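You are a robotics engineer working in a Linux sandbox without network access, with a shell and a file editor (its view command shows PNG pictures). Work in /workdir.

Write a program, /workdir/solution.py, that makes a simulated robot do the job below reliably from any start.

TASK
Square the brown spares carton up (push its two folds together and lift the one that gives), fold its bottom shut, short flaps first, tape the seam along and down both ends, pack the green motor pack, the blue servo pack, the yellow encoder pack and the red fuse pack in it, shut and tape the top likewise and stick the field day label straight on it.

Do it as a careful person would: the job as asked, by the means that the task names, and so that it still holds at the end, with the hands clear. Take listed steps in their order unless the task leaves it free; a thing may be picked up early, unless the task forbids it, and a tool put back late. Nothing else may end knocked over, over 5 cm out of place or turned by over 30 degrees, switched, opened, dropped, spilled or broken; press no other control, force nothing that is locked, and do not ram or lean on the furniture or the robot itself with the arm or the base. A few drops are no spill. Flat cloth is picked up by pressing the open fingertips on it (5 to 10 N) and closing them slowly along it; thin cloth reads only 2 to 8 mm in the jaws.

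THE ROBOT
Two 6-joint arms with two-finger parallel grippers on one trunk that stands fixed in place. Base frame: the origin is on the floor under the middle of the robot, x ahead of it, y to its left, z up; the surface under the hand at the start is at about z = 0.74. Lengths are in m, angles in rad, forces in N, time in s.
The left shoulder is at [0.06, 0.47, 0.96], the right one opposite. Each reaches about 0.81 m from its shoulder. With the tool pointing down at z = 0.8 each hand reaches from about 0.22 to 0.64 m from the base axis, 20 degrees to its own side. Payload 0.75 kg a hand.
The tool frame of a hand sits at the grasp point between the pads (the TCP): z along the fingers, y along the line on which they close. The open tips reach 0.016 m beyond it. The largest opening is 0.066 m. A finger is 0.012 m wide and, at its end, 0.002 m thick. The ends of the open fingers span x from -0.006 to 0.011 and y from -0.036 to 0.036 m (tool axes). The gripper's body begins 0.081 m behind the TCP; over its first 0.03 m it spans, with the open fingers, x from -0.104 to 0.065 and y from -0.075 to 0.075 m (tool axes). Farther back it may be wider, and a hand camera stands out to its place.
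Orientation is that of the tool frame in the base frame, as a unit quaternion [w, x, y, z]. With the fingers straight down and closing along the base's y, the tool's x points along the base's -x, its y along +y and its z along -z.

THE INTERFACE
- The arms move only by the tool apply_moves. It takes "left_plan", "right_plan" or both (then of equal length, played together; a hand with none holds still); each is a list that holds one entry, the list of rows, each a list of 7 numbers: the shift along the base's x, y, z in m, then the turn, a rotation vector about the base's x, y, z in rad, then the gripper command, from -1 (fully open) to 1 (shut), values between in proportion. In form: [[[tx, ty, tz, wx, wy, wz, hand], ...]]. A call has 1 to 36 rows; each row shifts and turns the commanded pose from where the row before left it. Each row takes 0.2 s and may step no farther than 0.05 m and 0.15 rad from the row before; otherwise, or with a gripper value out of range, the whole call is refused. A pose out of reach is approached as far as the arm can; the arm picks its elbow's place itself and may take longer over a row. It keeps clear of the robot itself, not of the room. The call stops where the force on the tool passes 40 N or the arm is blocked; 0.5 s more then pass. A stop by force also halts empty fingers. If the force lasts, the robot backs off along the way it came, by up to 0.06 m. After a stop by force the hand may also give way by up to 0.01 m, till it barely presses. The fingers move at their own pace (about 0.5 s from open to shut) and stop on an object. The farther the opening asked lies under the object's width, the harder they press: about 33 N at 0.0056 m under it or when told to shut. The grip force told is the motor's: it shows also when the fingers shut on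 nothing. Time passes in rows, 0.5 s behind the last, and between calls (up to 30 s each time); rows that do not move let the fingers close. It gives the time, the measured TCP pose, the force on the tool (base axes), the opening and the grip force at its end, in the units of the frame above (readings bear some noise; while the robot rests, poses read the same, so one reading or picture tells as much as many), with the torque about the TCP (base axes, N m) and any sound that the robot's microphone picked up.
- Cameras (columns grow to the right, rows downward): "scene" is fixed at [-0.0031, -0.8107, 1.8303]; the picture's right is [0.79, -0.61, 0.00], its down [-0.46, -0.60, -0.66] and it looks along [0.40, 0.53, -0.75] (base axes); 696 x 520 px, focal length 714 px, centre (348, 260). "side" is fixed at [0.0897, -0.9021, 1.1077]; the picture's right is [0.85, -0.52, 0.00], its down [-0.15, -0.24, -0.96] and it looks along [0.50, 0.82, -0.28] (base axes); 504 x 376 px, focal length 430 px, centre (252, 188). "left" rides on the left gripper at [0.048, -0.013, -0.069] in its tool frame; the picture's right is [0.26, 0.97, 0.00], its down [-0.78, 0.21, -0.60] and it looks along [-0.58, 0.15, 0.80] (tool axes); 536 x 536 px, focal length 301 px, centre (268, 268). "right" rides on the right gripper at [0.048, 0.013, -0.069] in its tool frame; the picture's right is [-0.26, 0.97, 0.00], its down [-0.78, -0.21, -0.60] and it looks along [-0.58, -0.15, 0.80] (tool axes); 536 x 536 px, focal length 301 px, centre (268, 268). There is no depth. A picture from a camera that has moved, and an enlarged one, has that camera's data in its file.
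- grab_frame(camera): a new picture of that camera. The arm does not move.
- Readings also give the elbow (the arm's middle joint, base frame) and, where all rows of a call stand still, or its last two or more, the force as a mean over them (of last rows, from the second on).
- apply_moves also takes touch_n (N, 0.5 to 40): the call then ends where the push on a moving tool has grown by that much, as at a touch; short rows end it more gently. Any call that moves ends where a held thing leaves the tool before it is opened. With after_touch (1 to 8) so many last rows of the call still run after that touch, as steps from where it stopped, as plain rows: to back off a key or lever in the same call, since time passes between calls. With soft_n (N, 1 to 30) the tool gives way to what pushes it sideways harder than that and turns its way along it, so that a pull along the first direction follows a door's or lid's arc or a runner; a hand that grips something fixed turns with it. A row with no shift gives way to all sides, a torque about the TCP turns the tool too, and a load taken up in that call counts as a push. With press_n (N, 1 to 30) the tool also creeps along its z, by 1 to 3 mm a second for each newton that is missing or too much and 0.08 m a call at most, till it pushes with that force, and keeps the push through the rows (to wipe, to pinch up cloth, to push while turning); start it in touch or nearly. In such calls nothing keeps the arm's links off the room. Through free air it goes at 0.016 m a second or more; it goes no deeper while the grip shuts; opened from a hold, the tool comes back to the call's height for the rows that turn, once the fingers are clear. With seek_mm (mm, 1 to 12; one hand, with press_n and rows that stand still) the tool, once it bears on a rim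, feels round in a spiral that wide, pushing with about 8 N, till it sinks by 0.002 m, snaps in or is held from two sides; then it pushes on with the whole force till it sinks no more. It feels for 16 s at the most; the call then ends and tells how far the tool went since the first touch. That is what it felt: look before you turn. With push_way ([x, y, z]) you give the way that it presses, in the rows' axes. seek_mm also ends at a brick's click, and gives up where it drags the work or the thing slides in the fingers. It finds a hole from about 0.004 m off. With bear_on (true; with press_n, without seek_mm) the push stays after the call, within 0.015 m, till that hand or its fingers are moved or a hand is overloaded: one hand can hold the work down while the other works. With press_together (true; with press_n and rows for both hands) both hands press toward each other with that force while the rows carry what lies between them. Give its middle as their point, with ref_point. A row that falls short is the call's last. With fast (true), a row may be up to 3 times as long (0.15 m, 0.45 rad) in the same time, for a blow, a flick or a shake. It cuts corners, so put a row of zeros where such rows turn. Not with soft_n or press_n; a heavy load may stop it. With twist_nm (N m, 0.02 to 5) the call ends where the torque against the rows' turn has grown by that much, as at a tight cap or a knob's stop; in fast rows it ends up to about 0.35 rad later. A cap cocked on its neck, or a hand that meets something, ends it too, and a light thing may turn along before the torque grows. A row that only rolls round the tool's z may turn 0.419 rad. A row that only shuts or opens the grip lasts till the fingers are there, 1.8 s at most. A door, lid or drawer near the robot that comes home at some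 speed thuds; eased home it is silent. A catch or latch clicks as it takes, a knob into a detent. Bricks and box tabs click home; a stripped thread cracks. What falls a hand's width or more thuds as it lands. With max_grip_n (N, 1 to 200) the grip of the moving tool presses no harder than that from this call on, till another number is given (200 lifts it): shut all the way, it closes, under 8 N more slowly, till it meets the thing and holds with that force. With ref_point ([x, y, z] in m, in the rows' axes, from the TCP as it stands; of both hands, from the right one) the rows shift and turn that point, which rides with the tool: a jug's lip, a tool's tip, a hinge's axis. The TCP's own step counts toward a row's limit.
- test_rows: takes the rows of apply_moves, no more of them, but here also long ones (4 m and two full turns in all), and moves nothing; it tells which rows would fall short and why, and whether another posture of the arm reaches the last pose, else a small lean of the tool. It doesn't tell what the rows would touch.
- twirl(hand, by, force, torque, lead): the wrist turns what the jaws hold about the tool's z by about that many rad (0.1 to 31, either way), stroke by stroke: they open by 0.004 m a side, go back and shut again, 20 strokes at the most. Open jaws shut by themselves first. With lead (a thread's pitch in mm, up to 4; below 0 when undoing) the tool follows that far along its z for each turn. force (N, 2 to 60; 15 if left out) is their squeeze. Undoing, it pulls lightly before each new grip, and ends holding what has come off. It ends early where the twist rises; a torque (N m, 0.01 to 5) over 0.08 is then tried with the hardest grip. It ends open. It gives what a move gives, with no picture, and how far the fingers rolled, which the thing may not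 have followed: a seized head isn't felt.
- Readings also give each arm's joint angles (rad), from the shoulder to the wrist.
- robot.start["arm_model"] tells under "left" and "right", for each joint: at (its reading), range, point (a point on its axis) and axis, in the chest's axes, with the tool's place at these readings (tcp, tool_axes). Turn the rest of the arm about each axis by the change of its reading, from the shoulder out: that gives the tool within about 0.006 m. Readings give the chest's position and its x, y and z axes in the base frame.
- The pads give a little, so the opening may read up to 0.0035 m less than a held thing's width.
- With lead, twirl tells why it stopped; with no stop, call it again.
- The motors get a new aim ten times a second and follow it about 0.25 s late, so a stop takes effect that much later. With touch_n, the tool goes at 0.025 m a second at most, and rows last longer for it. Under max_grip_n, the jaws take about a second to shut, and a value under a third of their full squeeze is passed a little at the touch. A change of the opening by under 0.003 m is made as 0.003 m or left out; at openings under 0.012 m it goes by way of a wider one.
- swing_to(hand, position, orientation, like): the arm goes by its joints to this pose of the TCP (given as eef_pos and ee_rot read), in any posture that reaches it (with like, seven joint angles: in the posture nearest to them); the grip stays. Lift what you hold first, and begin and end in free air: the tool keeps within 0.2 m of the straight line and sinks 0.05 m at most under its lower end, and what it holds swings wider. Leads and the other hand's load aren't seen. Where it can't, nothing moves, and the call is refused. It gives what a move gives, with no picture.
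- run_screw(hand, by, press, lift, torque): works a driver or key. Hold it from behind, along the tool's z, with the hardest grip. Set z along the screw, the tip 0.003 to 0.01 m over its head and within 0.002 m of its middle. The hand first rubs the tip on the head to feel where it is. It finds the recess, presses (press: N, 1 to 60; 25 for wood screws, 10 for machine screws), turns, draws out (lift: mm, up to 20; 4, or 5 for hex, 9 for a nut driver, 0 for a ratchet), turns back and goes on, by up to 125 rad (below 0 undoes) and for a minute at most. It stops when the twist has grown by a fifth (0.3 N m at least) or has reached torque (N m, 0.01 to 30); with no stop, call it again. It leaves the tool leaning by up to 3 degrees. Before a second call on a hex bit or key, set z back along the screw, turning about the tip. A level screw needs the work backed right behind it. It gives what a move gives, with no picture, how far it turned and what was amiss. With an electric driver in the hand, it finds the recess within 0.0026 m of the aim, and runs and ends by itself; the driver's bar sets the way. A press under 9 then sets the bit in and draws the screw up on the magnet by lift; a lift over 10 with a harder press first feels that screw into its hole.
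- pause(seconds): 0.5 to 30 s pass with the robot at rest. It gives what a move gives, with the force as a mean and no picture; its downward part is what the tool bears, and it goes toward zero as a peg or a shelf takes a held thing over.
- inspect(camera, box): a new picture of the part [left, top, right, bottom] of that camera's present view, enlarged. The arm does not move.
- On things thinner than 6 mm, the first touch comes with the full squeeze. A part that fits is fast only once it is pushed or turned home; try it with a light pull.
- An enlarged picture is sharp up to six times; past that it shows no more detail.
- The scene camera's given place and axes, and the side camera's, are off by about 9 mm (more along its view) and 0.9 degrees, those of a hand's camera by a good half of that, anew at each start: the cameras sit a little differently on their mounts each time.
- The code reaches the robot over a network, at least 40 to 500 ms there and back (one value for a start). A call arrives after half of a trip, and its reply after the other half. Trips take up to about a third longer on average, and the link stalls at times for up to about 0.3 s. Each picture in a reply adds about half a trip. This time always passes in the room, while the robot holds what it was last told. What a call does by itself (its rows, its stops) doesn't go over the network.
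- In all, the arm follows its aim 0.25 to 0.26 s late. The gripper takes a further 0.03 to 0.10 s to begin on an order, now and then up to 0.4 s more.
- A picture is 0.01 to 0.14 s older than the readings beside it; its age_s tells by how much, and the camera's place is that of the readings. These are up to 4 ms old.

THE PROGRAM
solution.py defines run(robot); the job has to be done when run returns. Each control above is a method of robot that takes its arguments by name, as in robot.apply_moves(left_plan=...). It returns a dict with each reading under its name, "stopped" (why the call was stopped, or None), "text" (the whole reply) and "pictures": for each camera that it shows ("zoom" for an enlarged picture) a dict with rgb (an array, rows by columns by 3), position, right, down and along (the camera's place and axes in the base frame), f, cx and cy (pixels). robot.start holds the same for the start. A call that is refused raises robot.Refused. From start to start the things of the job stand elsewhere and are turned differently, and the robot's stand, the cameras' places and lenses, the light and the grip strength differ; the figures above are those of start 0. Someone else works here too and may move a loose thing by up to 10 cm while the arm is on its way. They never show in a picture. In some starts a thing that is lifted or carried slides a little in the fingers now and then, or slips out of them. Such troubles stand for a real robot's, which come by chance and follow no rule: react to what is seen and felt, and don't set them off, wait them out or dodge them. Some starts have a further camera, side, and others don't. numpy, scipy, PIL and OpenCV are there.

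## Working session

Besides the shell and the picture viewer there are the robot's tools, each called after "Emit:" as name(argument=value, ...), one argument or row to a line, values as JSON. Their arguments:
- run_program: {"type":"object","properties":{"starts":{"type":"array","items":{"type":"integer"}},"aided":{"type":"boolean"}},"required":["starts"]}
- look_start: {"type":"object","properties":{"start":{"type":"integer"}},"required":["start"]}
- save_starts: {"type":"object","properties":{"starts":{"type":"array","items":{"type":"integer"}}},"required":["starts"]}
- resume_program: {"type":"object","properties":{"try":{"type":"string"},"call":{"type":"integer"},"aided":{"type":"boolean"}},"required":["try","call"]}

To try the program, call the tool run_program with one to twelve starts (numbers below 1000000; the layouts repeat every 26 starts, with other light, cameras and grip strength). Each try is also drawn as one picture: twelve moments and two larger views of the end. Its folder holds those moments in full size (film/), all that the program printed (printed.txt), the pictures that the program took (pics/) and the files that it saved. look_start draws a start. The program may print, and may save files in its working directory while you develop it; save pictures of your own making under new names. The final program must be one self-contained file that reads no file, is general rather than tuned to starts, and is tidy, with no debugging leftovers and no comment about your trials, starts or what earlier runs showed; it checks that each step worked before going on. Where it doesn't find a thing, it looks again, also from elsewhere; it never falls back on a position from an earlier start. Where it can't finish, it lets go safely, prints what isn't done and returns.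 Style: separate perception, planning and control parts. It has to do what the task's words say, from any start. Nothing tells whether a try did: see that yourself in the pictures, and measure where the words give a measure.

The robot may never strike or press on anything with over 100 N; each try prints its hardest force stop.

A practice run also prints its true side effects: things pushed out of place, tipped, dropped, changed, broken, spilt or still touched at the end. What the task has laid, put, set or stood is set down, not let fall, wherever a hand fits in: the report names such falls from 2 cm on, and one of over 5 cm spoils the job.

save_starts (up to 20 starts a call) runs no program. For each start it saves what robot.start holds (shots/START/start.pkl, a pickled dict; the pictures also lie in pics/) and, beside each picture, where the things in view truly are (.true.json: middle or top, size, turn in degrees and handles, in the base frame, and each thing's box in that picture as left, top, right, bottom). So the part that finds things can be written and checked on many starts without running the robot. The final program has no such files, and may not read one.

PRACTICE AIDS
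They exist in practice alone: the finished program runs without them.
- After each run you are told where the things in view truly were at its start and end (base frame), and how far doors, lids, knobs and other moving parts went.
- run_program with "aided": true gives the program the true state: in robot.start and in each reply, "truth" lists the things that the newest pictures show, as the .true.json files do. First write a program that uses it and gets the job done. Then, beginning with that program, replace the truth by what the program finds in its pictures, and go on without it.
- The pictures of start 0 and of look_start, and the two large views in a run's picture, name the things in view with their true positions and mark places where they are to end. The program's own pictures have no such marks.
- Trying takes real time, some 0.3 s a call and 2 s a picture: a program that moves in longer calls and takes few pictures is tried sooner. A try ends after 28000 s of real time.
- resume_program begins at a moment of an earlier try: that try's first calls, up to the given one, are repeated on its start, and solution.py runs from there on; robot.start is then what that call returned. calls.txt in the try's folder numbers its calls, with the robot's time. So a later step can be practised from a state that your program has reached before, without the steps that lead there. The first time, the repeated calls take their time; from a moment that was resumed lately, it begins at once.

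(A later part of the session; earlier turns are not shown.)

```bash
cd /workdir; cat src/c_view.py; cat src/d_see.py
```

```text
# ======================================================================
# Perception: pictures and their cameras
# ======================================================================

# A finger as its own camera sees it, in the tool frame with the jaws shut.
FINGER_OUTLINE = np.array([(x, y, z) for z, xs, ys in ((0.018, (-0.006, 0.012), (-0.002, 0.005)),
                                                       (-0.05, (-0.03, 0.026), (-0.002, 0.034)))
                           for x in xs for y in ys])
TIP_CORNERS = np.array([(0.0085, 0.033, 0.016), (0.0085, -0.033, 0.016)])  # of the open fingers


class View:
    """A picture with its camera: pose has x to the picture's right, y down and z along the view."""

    def __init__(self, picture, camera, arm=None):
        self.rgb = np.ascontiguousarray(picture["rgb"], np.uint8)
        self.camera = camera
        self.f = float(picture["f"])
        self.centre = vec(picture["cx"], picture["cy"]) - 0.5
        self.pose = self.given = Pose(picture["position"], axes_zx(picture["along"], picture["right"]))
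        self.clear = np.ones(self.rgb.shape[:2], np.uint8)
        if arm is not None:
            self.read, self.mount = arm.read, arm.reported.inv() * self.given
            for sign in (1, -1):
                finger = arm.reported((FINGER_OUTLINE + Y * arm.gap / 2) * vec(1, sign, 1))
                cv2.fillConvexPoly(self.clear, cv2.convexHull(self.project(finger).astype(np.int32)), 0)
            dark = cv2.blur(self.rgb.max(2), (3, 3)) < 70
            self.clear[dark & (cv2.erode(self.clear, np.ones((61, 61))) == 0)] = 0

    def project(self, points):
        local = self.pose.inv()(points)
        return self.centre + self.f * local[..., :2] / np.maximum(local[..., 2:], 1e-3)

    def rays(self, pixels):
        """Directions through pixels, in the camera's axes."""
        flat = (np.asarray(pixels, float) - self.centre) / self.f
        return np.concatenate([flat, np.ones(flat.shape[:-1] + (1,))], -1)

    def on_level(self, pixels, z):
        rays = self.rays(pixels) @ self.pose.R.T
        return self.pose.p + rays * (z - self.pose.p[2]) / rays[..., 2:]

    def sample(self, points, image=None):
        """The picture's values where it shows these points (an array of rows by columns by 3)."""
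        pixels = self.project(points).astype(np.float32)
        return cv2.remap(self.rgb if image is None else image, pixels, None, cv2.INTER_LINEAR)


def grid(frame, half_x, half_y, step):
    """Points on a frame's xy plane, laid out as a picture: x to the right, y upward."""
    x, y = np.meshgrid(np.arange(-half_x, half_x + step / 2, step), np.arange(half_y, -half_y - step / 2, -step))
    return frame(np.dstack([x, y, np.zeros_like(x)]))


def matched_rays(views):
    """Features that two pictures share, as the pictures' numbers and the rays in each camera's axes."""
    sift, contrast = cv2.SIFT_create(1500, contrastThreshold=0.012), cv2.createCLAHE(2.0, (6, 6))
    features = []
    for view in views:
        grey = contrast.apply(cv2.cvtColor(view.rgb, cv2.COLOR_RGB2GRAY))
        points, marks = sift.detectAndCompute(grey, cv2.erode(view.clear, np.ones((13, 13))))
        if len(points) > 20:
            rays = view.rays(np.array([p.pt for p in points]) - 0.25)
            features.append((views.index(view), rays, np.sqrt(marks / marks.sum(1, keepdims=True))))
    found = []
    for (i, rays_i, marks_i), (j, rays_j, marks_j) in itertools.combinations(features, 2):
        a, b = views[i].pose, views[j].pose
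        if norm(b.p - a.p) < 0.04:
            continue
        distance = 2 - 2 * marks_i @ marks_j.T
        best, two = distance.argmin(1), np.partition(distance, 1, 1)
        sure = (two[:, 0] < 0.6 * two[:, 1]) & (distance.argmin(0)[best] == np.arange(len(best)))
        u, v = rays_i[sure], rays_j[best[sure]]
        u, v = (w[np.abs(skew(u @ a.R.T, v @ b.R.T, b.p - a.p)) < 0.2] for w in (u, v))
        if len(u) >= 12:
            _, fits = cv2.findEssentialMat(u[:, :2], v[:, :2], np.eye(3), cv2.RANSAC, 0.999, 0.004)
            if fits is not None and fits.sum() >= 10:
                keep = np.flatnonzero(fits)
                keep = keep[::1 + len(keep) // 80]
                found.append((np.full(len(keep), i), np.full(len(keep), j), u[keep], v[keep]))
    if len(found) < len(views):
        raise Trouble("the pictures have too little in common to calibrate the arms")
    return [np.concatenate(part) for part in zip(*found)]


def skew(u, v, base):
    """The angle by which rays from two cameras, a base apart, miss each other."""
    u, v = (w / np.linalg.norm(w, axis=1, keepdims=True) for w in (u, v))
    across_u, across_v = np.cross(base, u), np.cross(base, v)
    return (across_u * v).sum(1) / np.sqrt((across_u ** 2 + across_v ** 2).sum(1))


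def tip_rays(views):
    """Rays to the corners of the open fingers, which stay dark through all pictures of their camera."""
    first = views[0]
    bright = np.sort([view.rgb.mean(2, dtype=np.float32) for view in views], 0)[-3:].mean(0)
    limit = 0.6 * np.median(bright[first.clear == 0]) + 0.4 * np.median(bright[first.clear == 1])
    tool = first.pose * first.mount.inv()
    rays = []
    for corner in TIP_CORNERS:
        points = grid(Pose(corner), 0.022, 0.022, 0.0001)
        dark = points[first.sample(tool(points), bright) < limit]
        rays.append(first.mount.inv()(dark[np.argmax(dark[:, 0] - np.abs(dark[:, 1]))]))
    return np.array(rays)


class Calibration:
    """The joints' offsets and the cameras' misplacements, found from features that pictures share."""

    SPREAD = np.array([np.radians([1.5, 0.7, 0.7, 3, 1.5, 3])] * 2
                      + [[0.004, 0.004, 0.008, 0.009, 0.009, 0.009]] * 2 + [[0.01, 0.01, 0.015, 0.017, 0.017, 0.017]])
    CAMERAS = SIDES + ("scene",)

    def __init__(self, models):
        self.models = models
        self.errors = np.zeros_like(self.SPREAD)

    def offsets(self, side):
        return self.errors[SIDES.index(side)].copy()

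    def place(self, view):
        pose = view.given
        if view.camera in SIDES:
            pose = self.models[view.camera].chain(view.read + self.offsets(view.camera))[0] * view.mount
        error = self.errors[2 + self.CAMERAS.index(view.camera)]
        view.pose = pose * Pose(error[:3], from_rotvec(error[3:]))
        return view

    def fit(self, views):
        """Returns the median miss of the features' rays, in rad."""
        i, j, u, v = matched_rays(views)
        own = [[view for view in views if view.camera == side] for side in SIDES]
        tips = [(mine[0].mount, tip_rays(mine)) for mine in own]

        def misses(x):
            self.errors = x.reshape(self.SPREAD.shape) * self.SPREAD
            p = np.array([self.place(view).pose.p for view in views])
            R = np.array([view.pose.R for view in views])
            parts = [skew(np.einsum("nij,nj->ni", R[i], u), np.einsum("nij,nj->ni", R[j], v), p[j] - p[i])]
            for (mount, rays), error in zip(tips, self.errors[2:]):
                seen = (mount * Pose(error[:3], from_rotvec(error[3:]))).inv()(TIP_CORNERS)
                parts.append((seen / seen[:, 2:] - rays / rays[:, 2:])[:, :2].ravel())
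            return np.concatenate(parts)

        x = np.zeros(self.SPREAD.size)
        for scale in (0.08, 0.04, 0.02, 0.01, 0.005, 0.003, 0.002, 0.002, 0.0015, 0.0015):
            miss = misses(x)
            slope = np.column_stack([(misses(x + 1e-4 * e) - miss) / 1e-4 for e in np.eye(len(x))])
            trust = np.r_[0.1 / (scale ** 2 + miss[:len(i)] ** 2), 1 / (0.002 ** 2 + (miss[len(i):] / 5) ** 2)]
            weighted = slope.T * trust
            x = x - np.linalg.solve(weighted @ slope + np.eye(len(x)), weighted @ miss + x)
        return float(np.median(np.abs(misses(x))))


# ======================================================================
# Perception: colours and shapes
# ======================================================================

MAT_COLOUR = vec(112, 140, 139)

# Hue (degrees), its tolerance and the least saturation, in the plane of log(red/green) and log(blue/green).
HUES = {"green": (214, 16, 0.33), "blue": (132, 26, 0.27), "yellow": (275, 12, 0.45), "red": (353, 24, 0.38),
        "brown": (299, 30, 0.17), "orange": (295, 16, 0.62), "mat": (183, 24, 0.09)}


def ramp(values, width):
    return np.clip(0.5 + values / width, 0, 1)


def white_balance(views):
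    """The gains that give the mat its usual colour in these pictures of one camera."""
    pixels = np.concatenate([view.rgb[::4, ::4][view.clear[::4, ::4] > 0] for view in views]) + 2.0
    red, blue = np.log(pixels[:, [0, 2]] / pixels[:, [1]]).T
    mat = (np.abs(red + 0.23) < 0.14) & (np.abs(blue) < 0.15) & (pixels[:, 1] > 70)
    return MAT_COLOUR / np.median(pixels[mat], 0) if mat.sum() > 200 else np.ones(3)


class Sight:
    """A placed picture, read as how far each pixel is of each colour."""

    def __init__(self, view, gains):
        self.view = view
        rgb = (cv2.GaussianBlur(view.rgb.astype(np.float32), (0, 0), 0.7) + 2) * gains.astype(np.float32)
        red, blue = np.log(rgb[..., 0] / rgb[..., 1]), np.log(rgb[..., 2] / rgb[..., 1])
        self.hue, self.saturation = np.degrees(np.arctan2(blue, red)), np.hypot(red, blue)
        self.light = rgb.max(2) / MAT_COLOUR.max()
        self.known = {}

    def colour(self, name):
        if name not in self.known:
            if name == "white":
                share = ramp(0.16 - self.saturation, 0.06) * ramp(self.light - 1.25, 0.2)
            elif name == "bench":
                share = ramp(0.07 - self.saturation, 0.03) * ramp(0.3 - np.abs(self.light - 1.0), 0.1)
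            else:
                hue, tolerance, least = HUES[name]
                share = (ramp(tolerance - np.abs(wrap(self.hue - hue, 360)), 8) * ramp(self.saturation - least, least / 2)
                         * ramp(self.light - 0.2, 0.1))
                if name == "mat":
                    share *= ramp(0.42 - self.saturation, 0.06) * ramp(self.light - 0.4, 0.1)
            self.known[name] = (share * self.view.clear).astype(np.float32)
        return self.known[name]

    def evidence(self, name):
        """From 1 where a thing of this colour shows, to -1 where the table does. Print on it counts half."""
        key = "evidence of " + name
            own, mat = self.colour(name), self.colour("mat")
            if name == "white":
                own = cv2.morphologyEx(own, cv2.MORPH_CLOSE, np.ones((9, 9)))
            elif name in PACKS:
                own = np.maximum(own, 0.5 * enclosed(own > 0.5) * (1 - mat))
            against = np.maximum(np.maximum(mat, 0.5 * self.colour("bench")), 0.25)
            signed = (own - against * np.clip(1 - 2 * own, 0, 1) ** 0.5) * self.view.clear
            self.known[key] = cv2.GaussianBlur(signed.astype(np.float32), (0, 0), 1.3)


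def enclosed(mask):
    """The convex hulls of a mask's patches."""
    hulls = np.zeros(mask.shape, np.uint8)
    joined = cv2.morphologyEx(mask.astype(np.uint8), cv2.MORPH_CLOSE, np.ones((5, 5)))
    for outline in cv2.findContours(joined, cv2.RETR_EXTERNAL, cv2.CHAIN_APPROX_SIMPLE)[0]:
        cv2.fillConvexPoly(hulls, cv2.convexHull(outline), 1)
    return hulls


def silhouette(view, pieces):
    """What convex pieces cover in a picture: the slices of their window and a mask of it."""
    local = [view.pose.inv()(points) for points in pieces]
    outlines = [view.centre + view.f * p[:, :2] / np.maximum(p[:, 2:], 0.004) for p in local if p[:, 2].max() > 0.01]
    every = np.concatenate(outlines or [np.zeros((1, 2))])
    low, high = (np.clip(corner, 0, view.clear.shape[::-1]).astype(int) for corner in (every.min(0), every.max(0) + 2))
    mask = np.zeros((high - low)[::-1], np.uint8)
    if mask.size:
        for outline in outlines:
            cv2.fillConvexPoly(mask, cv2.convexHull(((outline - low) * 16).astype(np.int32)), 1, shift=4)
    return (slice(low[1], high[1]), slice(low[0], high[0])), mask


def covered(sights, pieces, image):
    """The sum over all pictures of image(sight) within the pieces' silhouette."""
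    total = 0.0
    for sight in sights:
        window, mask = silhouette(sight.view, pieces)
        if mask.size:
            total += float(np.einsum("ij,ij->", image(sight)[window], mask))
    return total


def share(sights, pieces, image):
    """The mean of image(sight) over the pieces' silhouettes."""
    return covered(sights, pieces, image) / max(covered(sights, pieces, lambda s: s.view.clear.astype(np.float32)), 50)


def best_sights(sights, pieces, count):
    """The pictures that show most of the pieces."""
    areas = [covered([sight], pieces, lambda s: s.view.clear.astype(np.float32)) for sight in sights]
    return [sights[k] for k in np.argsort(areas)[::-1][:count] if areas[k] > 100]


def climb(score, start, steps, halvings=5):
    """Pattern search for the values with the best score."""
    best, steps = np.array(start, float), np.array(steps, float)
    top = score(best)
    for _ in range(halvings + 1):
        for _ in range(12):
            before = best
            for step in np.diag(steps):
                for trial in (best + step, best - step):
                    if (value := score(trial)) > top:
                        best, top = trial, value
                        break
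            if best is before:
                break
            if (value := score(2 * best - before)) > top:
                best, top = 2 * best - before, value
        steps = steps / 2
    return best


def fit_shape(sights, colour, shape, start, steps, count=6):
    """The values for which shape(values), a list of convex pieces, covers the colour best; and how well (0 to 1)."""
    sights = best_sights(sights, shape(start), count)
    values = climb(lambda v: covered(sights, shape(v), lambda s: s.evidence(colour)), start, steps)
    return values, share(sights, shape(values), lambda s: s.evidence(colour))


# The part of the table that the arms can reach, as a frame and its half sizes.
WORK_AREA = flat_pose(0.48, -0.1, TABLE, 0), 0.28, 0.75


def seen_from_above(sights, points, image):
    """The mean of image(sight) at points over the pictures that show them, and the number of those."""
    total, count = np.zeros(points.shape[:2]), np.zeros(points.shape[:2])
    for sight in sights:
        view = sight.view
        way = view.pose.p - points
        shown = view.sample(points, view.clear) * (way[..., 2] > 0.3 * np.linalg.norm(way, axis=2))
        shown = shown * (way @ view.pose.R[:, 2] < 0)
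        total += shown * view.sample(points, image(sight))
        count += shown
    return total / np.maximum(count, 1), count


def likely_places(sights, colour, size, height, count=3, step=0.004):
    """Where a rectangle of this colour may lie at a height over the table: the best (x, y, yaw)."""
    area, half_x, half_y = WORK_AREA
    points = grid(area.shifted(Z * height), half_x, half_y, step)
    mean, shown = seen_from_above(sights, points, lambda s: s.evidence(colour))
    mean = (mean * shown / (shown + 0.5)).astype(np.float32)
    near = np.minimum(*(np.hypot(points[..., 0] - 0.06, points[..., 1] - y) for y in (0.47, -0.47))) < 0.76
    half = step * round((norm(size[:2]) / 2 + 0.015) / step)
    cells = grid(Pose(), half, half, step)
    yaws, scores = np.radians(np.arange(-90, 90, 7.5)), []
    for yaw in yaws:
        distance = Block(flat_pose(0, 0, 0, yaw), (size[0], size[1], 1)).distance(cells)
        inside, ring = distance < 0, (distance > 0.005) & (distance < 0.015)
        scores.append(cv2.filter2D(mean, -1, inside / inside.sum())
                      - 0.7 * cv2.filter2D(np.maximum(mean, 0), -1, ring / ring.sum()))
    score, turned, places = np.max(scores, 0) * near * (points[..., 0] < 0.7), np.argmax(scores, 0), []
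    while len(places) < count and score.max() > 0.1:
        cell = np.unravel_index(score.argmax(), score.shape)
        places.append((*points[cell][:2], yaws[turned[cell]]))
        score[np.linalg.norm(points - points[cell], axis=2) < 0.7 * size[0]] = 0
    return places


# ======================================================================
# Perception: the things. Each finder returns None where the pictures don't show its thing.
# ======================================================================


def find_pack(sights, name):
    """The pack as a block on the table, on whichever face it lies; the block's x is its longer side."""
    a, b, c = PACKS[name]
    found = []
    for place in likely_places(sights, name, (a, b), c / 2, 5):
        near = best_sights(sights, [standing_on(TABLE, (a, b, c), *place).corners()], 5)
        fits = []
        for size, favour in (((a, b, c), 1.0), ((a, c, b), 0.93), ((b, c, a), 0.9)):
            values, _ = fit_shape(near, name, lambda v: [standing_on(TABLE, size, *v).corners()], place,
                                  (0.006, 0.006, 0.15))
            block = standing_on(TABLE, size, *values)
            fits.append((favour * covered(near, [block.corners()], lambda s: s.evidence(name)), block))
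        block = max(fits, key=lambda fit: fit[0])[1]
        quality = share(near, [block.corners()], lambda s: s.evidence(name))
        printed = share(near, [block.corners()], lambda s: s.view.clear * ramp(0.3 - s.saturation, 0.1)
                        * ramp(s.light - 0.6, 0.2) * (1 - s.colour("mat")))
        if quality > 0.3 and printed > 0.1:
            found.append((quality, block))
    return max(found, key=lambda fit: fit[0])[1] if found else None


def find_flat_carton(sights):
    """The flat carton. The slits between its upper flaps tell which way round it lies."""
    def fitted(start):
        return fit_shape(sights, "brown", lambda v: Sleeve.flat(*v).pieces(), start, (0.008, 0.008, 0.06), 8)

    for place in likely_places(sights, "brown", (LONG + SHORT, TALL + 2 * FLAP), 0.005, 2, 0.008):
        values, quality = fitted(place)
        if quality > 0.7:
            values = min((values, values + Z * math.pi), key=lambda v: slit_light(sights, Sleeve.flat(*v).frame))
            return Sleeve.flat(*fitted(values)[0])
    return None


def slit_light(sights, frame):
    darkest = []
    for y in (-0.09, 0.09):
        points = grid(frame * Pose((SHORT - LONG / 2, y, 0.01)), 0.012, 0.02, 0.001)
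        mean, shown = seen_from_above(sights, points, lambda s: s.light)
        if shown.min() > 0:
            darkest.append(mean.mean(0).min() / np.median(mean))
    return min(darkest, default=1.0)


def find_sleeve(sights, guess):
    """The lying carton near a guess."""
    def sleeve(v):
        angle = float(np.clip(v[3], FLAT, rad(135)))
        return Sleeve(flat_pose(*v[:2], TABLE, v[2]) * Pose(-X * SHORT / 2 * math.cos(angle)), angle)

    starts = [Sleeve(guess.frame, angle) for angle in (FLAT, rad(35), rad(88))]
    fits = [fit_shape(sights, "brown", lambda v: sleeve(v).pieces(), (*start.middle.p[:2], start.frame.yaw, start.angle),
                      (0.012, 0.012, 0.08, 0.15)) for start in starts]
    values, quality = max(fits, key=lambda fit: covered(sights, sleeve(fit[0]).pieces(), lambda s: s.evidence("brown")))
    return sleeve(values) if quality > 0.6 else None


def find_carton(sights, guess):
    """The standing carton near a guess. Flaps that its outline doesn't show keep their guessed angles."""
    def carton(v):
        return Carton(flat_pose(*v[:2], TABLE, v[2]), guess.inverted, np.minimum(v[3:], math.pi / 2))

    values, quality = fit_shape(sights, "brown", lambda v: carton(v).pieces(),
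                                (*guess.frame.p[:2], guess.frame.yaw, *guess.flaps), (0.012, 0.012, 0.08) + (0.15,) * 4)
    return carton(values) if quality > 0.6 else None


def find_gun(sights):
    """The lying tape gun, from its red hub and handle."""
    def gun(v):
        return Gun(flat_pose(*v[:2], TABLE + GUN_LEVEL, v[2]) * Pose(-GUN_HUB))

    found = []
    for x, y, _ in likely_places(sights, "red", (0.065, 0.065), GUN_LEVEL + 0.026, 4):
        roll = [drum(Pose((x, y, TABLE)), 0, 0, 0.054, 0, 0.054)]
        near = best_sights(sights, roll, 6)
        if share(near, roll, lambda s: s.colour("orange")) > 0.25:
            yaw = max(np.radians(range(0, 360, 6)),
                      key=lambda yaw: covered(near, gun((x, y, yaw)).red_parts(), lambda s: s.colour("red")))
            found.append(fit_shape(near, "red", lambda v: gun(v).red_parts(), (x, y, yaw), (0.004, 0.004, 0.05)))
    values, quality = max(found, key=lambda fit: fit[1], default=(None, 0))
    return gun(values) if quality > 0.45 else None


def find_feeder(sights):
    """The feeder with its label; its dark top shows beyond the label's stuck end."""
    level = TABLE + FEEDER_HEIGHT
    found = []
    for place in likely_places(sights, "white", LABEL, FEEDER_HEIGHT, 5):
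        (x, y, yaw), quality = fit_shape(sights, "white", lambda v: [standing_on(level, LABEL, *v).corners()], place,
                                         (0.004, 0.004, 0.08))
        for frame in (flat_pose(x, y, level, yaw + k) for k in (0, math.pi)):
            beyond = grid(frame * Pose((0.068, 0, 0)), 0.012, 0.025, 0.004)
            dark = seen_from_above(sights, beyond, lambda s: ramp(0.7 - s.light, 0.2))[0].mean()
            if quality > 0.45 and dark > 0.6:
                found.append((quality + dark, Feeder(frame)))
    return max(found, key=lambda fit: fit[0])[1] if found else None


def table_edge(sights):
    """The x of the table's front edge."""
    points = grid(flat_pose(0.32, -0.1, TABLE, 0), 0.14, 0.35, 0.002)
    mat = seen_from_above(sights, points, lambda s: s.colour("mat"))[0] > 0.3
    return float(np.percentile(points[0, mat.argmax(1), 0][mat.any(1)], 30))


def clutter(sights, edge, known, step=0.01):
    """Points that fill whatever stands on the table besides the known blocks: the room that no picture sees through."""
    area, half_x, half_y = WORK_AREA
    ground = grid(area, half_x, half_y, step / 2)
    bare = seen_from_above(sights, ground, lambda s: np.maximum(s.colour("mat"), s.colour("bench")))[0]
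    taken = (bare < 0.3) & (ground[..., 0] > edge + 0.012)
    for block in known:
        level = np.dstack([ground[..., :2], np.full(taken.shape, block.pose.p[2])])
        taken &= block.distance(level) > 0.012 + 0.3 * block.size[2]
    taken = cv2.morphologyEx(taken.astype(np.uint8), cv2.MORPH_OPEN, np.ones((2, 2)))

    def clear_through(sight):
        if "through" not in sight.known:
            pixels = np.dstack(np.meshgrid(*map(np.arange, sight.light.shape[::-1])))
            cells = (sight.view.on_level(pixels, TABLE) - ground[0, 0])[..., :2] * (1, -1) / (step / 2)
            behind = cv2.remap(bare, cells.astype(np.float32), None, cv2.INTER_NEAREST) > 0.5
            sight.known["through"] = (sight.colour("mat") > 0.85) + np.float32(0.3) * sight.colour("bench") * behind
        return sight.known["through"]

    columns, points = ground[::2, ::2][taken[::2, ::2] > 0][None], []
    for height in np.arange(0, 0.4, step):
        if columns.size:
            points.append(columns[0] + Z * height)
            through, count = seen_from_above(sights, columns + Z * (height + step), clear_through)
            columns = columns[:, (count * through)[0] < 0.8]
    return np.concatenate(points or [np.zeros((1, 3))])
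```

```bash
cd /workdir; ls exp; for f in exp/e12.py exp/e13.py exp/e15.py exp/e17.py; do echo "#### $f"; cat $f; done | cut -c1-220
```

```text
e1.py
e10.py
e11.py
e12.py
e13.py
e14.py
e15.py
e16.py
e17.py
e18.py
e19.py
e2.py
e20.py
e21.py
e22.py
e23.py
e24.py
e25.py
e26.py
e27.py
e28.py
e29.py
e3.py
e30.py
e31.py
e32.py
e33.py
e34.py
e35.py
e36.py
e37.py
e38.py
e4.py
e5.py
e6.py
e7.py
e8.py
e9.py
h26.py
h30.py
s1.py
#### exp/e12.py
def run(robot):
    tap,rig=begin(robot,'017:70'); tip=vec(0,0,0.016); dry=robot.start.get('dry')
    B=body(tap); e=B.R[:,0]; ang=lambda: tap.truth['carton left wall']['now']
    def st(tag):
        print(tag,(B.inv()(rig.read('left')(tip))*1000).round(),(B.inv()(rig.read('right')(tip))*1000).round(),rig.force('left').round(),rig.force('right').round(),ang(),tap.truth['carton inside']['top'],tap.n)
    RL=rig.aim['left'].R; RR=rig.aim['right'].R
    def L(F): return rig.leaning('left',at(RL,tip,B((-0.110,0,-0.004))),e*F-Z*7)
    def Rr(th,F,dz=0):
        t=rad(th); R=turn(B.R[:,1],-rad(min(th,60)*0.3))@RR
        return rig.leaning('right',at(R,tip,B((0.106+0.15*math.cos(t),0,0.003+0.15*math.sin(t)+dz))),-e*F)
    rig.go({'right':rig.aim['right'].shifted(Z*0.006)},speed=0.03); st('up')
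    rig.go({'left':L(4),'right':Rr(2,3)},speed=0.04); st('touch')
    rig.go({'left':L(14),'right':Rr(2,14)},speed=0.04); st('push')
    for th,F in ((8,14),(15,10),(30,6),(50,4),(70,3),(90,3)):
        rig.go({'left':L(F),'right':Rr(th,F)},speed=0.05); st(th)
        if th in (30,90): snap(tap,'th%d'%th,'side',B((0.08,0,0.07)),0.45)
    a=rig.aim['right']
    rig.go({'right':a.shifted(e*0.08)},speed=0.06); st('free'); tap.pause(seconds=3); st('3s'); snap(tap,'free','side',B((0.08,0,0.07)),0.45)
#### exp/e13.py
def run(robot):
    tap,rig=begin(robot,'021:80'); tip=vec(0,0,0.016); dry=robot.start.get('dry')
    B=body(tap); e=B.R[:,0]; ang=lambda: tap.truth['carton right wall']['now']
    def st(tag):
        print(tag,(B.inv()(rig.read('right')(tip))*1000).round(),rig.force('right').round(),ang(),tap.truth['carton inside']['top'],tap.truth['carton inside']['yaw'],tap.n)
    RR=rig.aim['right'].R; print(rig.aim['right'](tip),B.inv()(rig.aim['right'](tip)))
    def Rr(th,dr=0,dx=0):
        t=rad(th); return at(RR,tip,B((0.104+dx+(0.15+dr)*math.cos(t),0,0.005+(0.15+dr)*math.sin(t))))
    rig.go({'right':rig.aim['right'].shifted(-Z*0.014-e*0.006)},speed=0.03); st('press')
    a=rig.aim['left']; rig.go({'left':[a.shifted(-e*0.02+Z*0.03),a.shifted(-e*0.16+Z*0.12)]}); st('left away')
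    for top in (148,160,170):
        t0=93 if dry or top==148 else ang()
        if top>148:
            B=B if dry else body(tap)
            if t0<65: break
            rig.go({'right':[Rr(t0,0.03,-0.01),Rr(t0,-0.008,-0.01)]},speed=0.06); st('on')
        dx=0 if top==148 else -0.01
        rig.go({'right':[Rr(t,-0.012,dx) for t in np.linspace(t0,top,6)[1:]]},speed=0.06); st(top)
        snap(tap,'th%d'%top,'side',B((0.0,0,0.07)),0.45)
        rig.go({'right':[Rr(t,-0.012,dx) for t in np.linspace(top,90,6)[1:]]},speed=0.06); st('back')
        rig.go({'right':Rr(90,0.03,dx)},speed=0.06); st('free'); tap.pause(seconds=2); st('2s')
#### exp/e15.py
def run(robot):
    tap,rig=begin(robot,'024:99'); dry=robot.start.get('dry'); tip=vec(0.0025,0,0.016)
    B=body(tap); e=B.R[:,0]; f=B.R[:,1]; c=B((0,0,0.079))
    sg={'left':-1,'right':1}
    def grip(s,c,R,out,F=0):
        pitch=rad(15)*max(0,R[2,2])
        P=at(R@axes_zx(-sg[s]*e-Z*math.tan(pitch),-Z),tip,c+R@(sg[s]*e*(0.1135+out)))
        return rig.leaning(s,P,-sg[s]*F*(R@e)) if F else P
    I=np.eye(3)
    rig.jaws={'left':-0.2,'right':-0.2}
    rig.go({s:rig.aim[s].shifted(Z*(1.0-rig.aim[s].p[2])) for s in SIDES})
    rig.swing({s:grip(s,c+Z*0.14,I,0.03) for s in SIDES}); print([rig.joints(s) for s in SIDES])
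    rig.go({s:grip(s,c,I,0.03) for s in SIDES}); show(rig)
    rig.go({s:[grip(s,c,I,0.003),grip(s,c,I,0,7)] for s in SIDES},speed=0.05); show(rig); cstate(tap)
    snap(tap,'clamp')
    c2=vec(0.43,-0.15,0.74+0.126)
    Rk=lambda k: turn(Z,(rad(-90)-B.yaw)*k)@turn(e,-rad(90)*k)
    rig.go({s:[grip(s,c+Z*0.07,I,0,7)]+[grip(s,(c+Z*0.07)*(1-k)+(c2+Z*0.03)*k,Rk(k),0,7) for k in np.linspace(0,1,7)[1:]] for s in SIDES},speed=0.08,spin=0.5); show(rig); cstate(tap)
    snap(tap,'turned')
    rig.go({s:grip(s,c2-Z*0.004,Rk(1),0,7) for s in SIDES},speed=0.04); show(rig); cstate(tap)
    rig.go({s:grip(s,c2-Z*0.004,Rk(1),0.03) for s in SIDES},speed=0.05); show(rig); cstate(tap)
    rig.go({s:grip(s,c2+Z*0.17,Rk(1),0.04) for s in SIDES}); print([rig.joints(s) for s in SIDES])
    snap(tap,'stand'); snap(tap,'stand','side'); print(tap.n)
    for k,t in tap.truth.items():
        if k.startswith('carton'): print(k,{a:b for a,b in t.items() if a in('centre','pivot','now','axis','top','yaw','tilt')})
#### exp/e17.py
def run(robot):
    tap,rig=begin(robot,'034:151'); tip=vec(0.0025,0,0.016)
    B=box(tap); ex,ey=B.R[:,0],B.R[:,1]; sg={'left':1,'right':-1}; H=0.177
    def st(tag):
        tap.grab_frame(camera='scene'); show(rig,tag); print('   ',flaps(tap,'bottom'),tap.truth['carton inside']['top'],tap.truth['carton inside']['yaw'],tap.truth['carton left wall']['now'],tap.n)
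    def tilted(s,tilt):
        k=sg[s]; return axes_zx(-k*ey*math.sin(tilt)-Z*math.cos(tilt),k*ey*math.cos(tilt)-Z*math.sin(tilt))
    def long(s,th,r=0.058,dz=0,F=0):
        t=rad(th); k=-sg[s]; R=tilted(s,rad(57 if s=='left' else 35))
        return at(R,tip,B((k*(0.077-r*math.sin(t)+0.010*math.cos(t)),0,H+r*math.cos(t)+0.006*math.sin(t)+dz))).pushing(F*(-k*ex*math.cos(t)-Z*math.sin(t)))
    rig.go({s:rig[s].aim.shifted(Z*0.09+ey*sg[s]*0.05) for s in SIDES},jaws={s:0.0 for s in SIDES})
    rig.go({s:long(s,-22,dz=0.06) for s in SIDES}); print([rig[s].q for s in SIDES]); show(rig)
    rig.go({s:long(s,-18) for s in SIDES}); st('at'); snap(tap,'at','scene',B((0,0,0.2)),0.6)
    a=-18
    for b in (20,45,70,90):
        rig.go({s:[long(s,t,F=6*min(1,max(0,t/53))) for t in np.linspace(a,b,4)[1:]] for s in SIDES},speed=0.05); st(str(b)); a=b
        if b==45 and tap.truth['carton front bottom flap']['now']<25 and not robot.start.get('dry'): return
        if b in (45,90): snap(tap,'long%d'%b,'scene',B((0,0,0.2)),0.6)
    rig.go({s:long(s,90,F=9) for s in SIDES}); st('press'); rig.pause(2)
    rig.go({'left':[long('left',70),long('left',40),long('left',40,dz=0.04)]},speed=0.08); st('free'); snap(tap,'free','side',B((0,0,0.2)),0.6)
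    R=tilted('left',rad(55)); P=lambda x,z: at(R,tip,B((x,0.04,H+z)))
    rig.go({'left':P(-0.018,0.09)},jaws={'left':0.066})
    rig.go({'left':[P(-0.018,0.03),P(0,0.006).pushing(-Z*15)]},speed=0.05); st('hold')
    rig.go({'right':long('right',90,dz=0.05)},speed=0.08); st('alone')
    snap(tap,'hold','scene',B((0,0,0.2)),0.6); snap(tap,'hold','side',B((0,0,0.2)),0.6)
```

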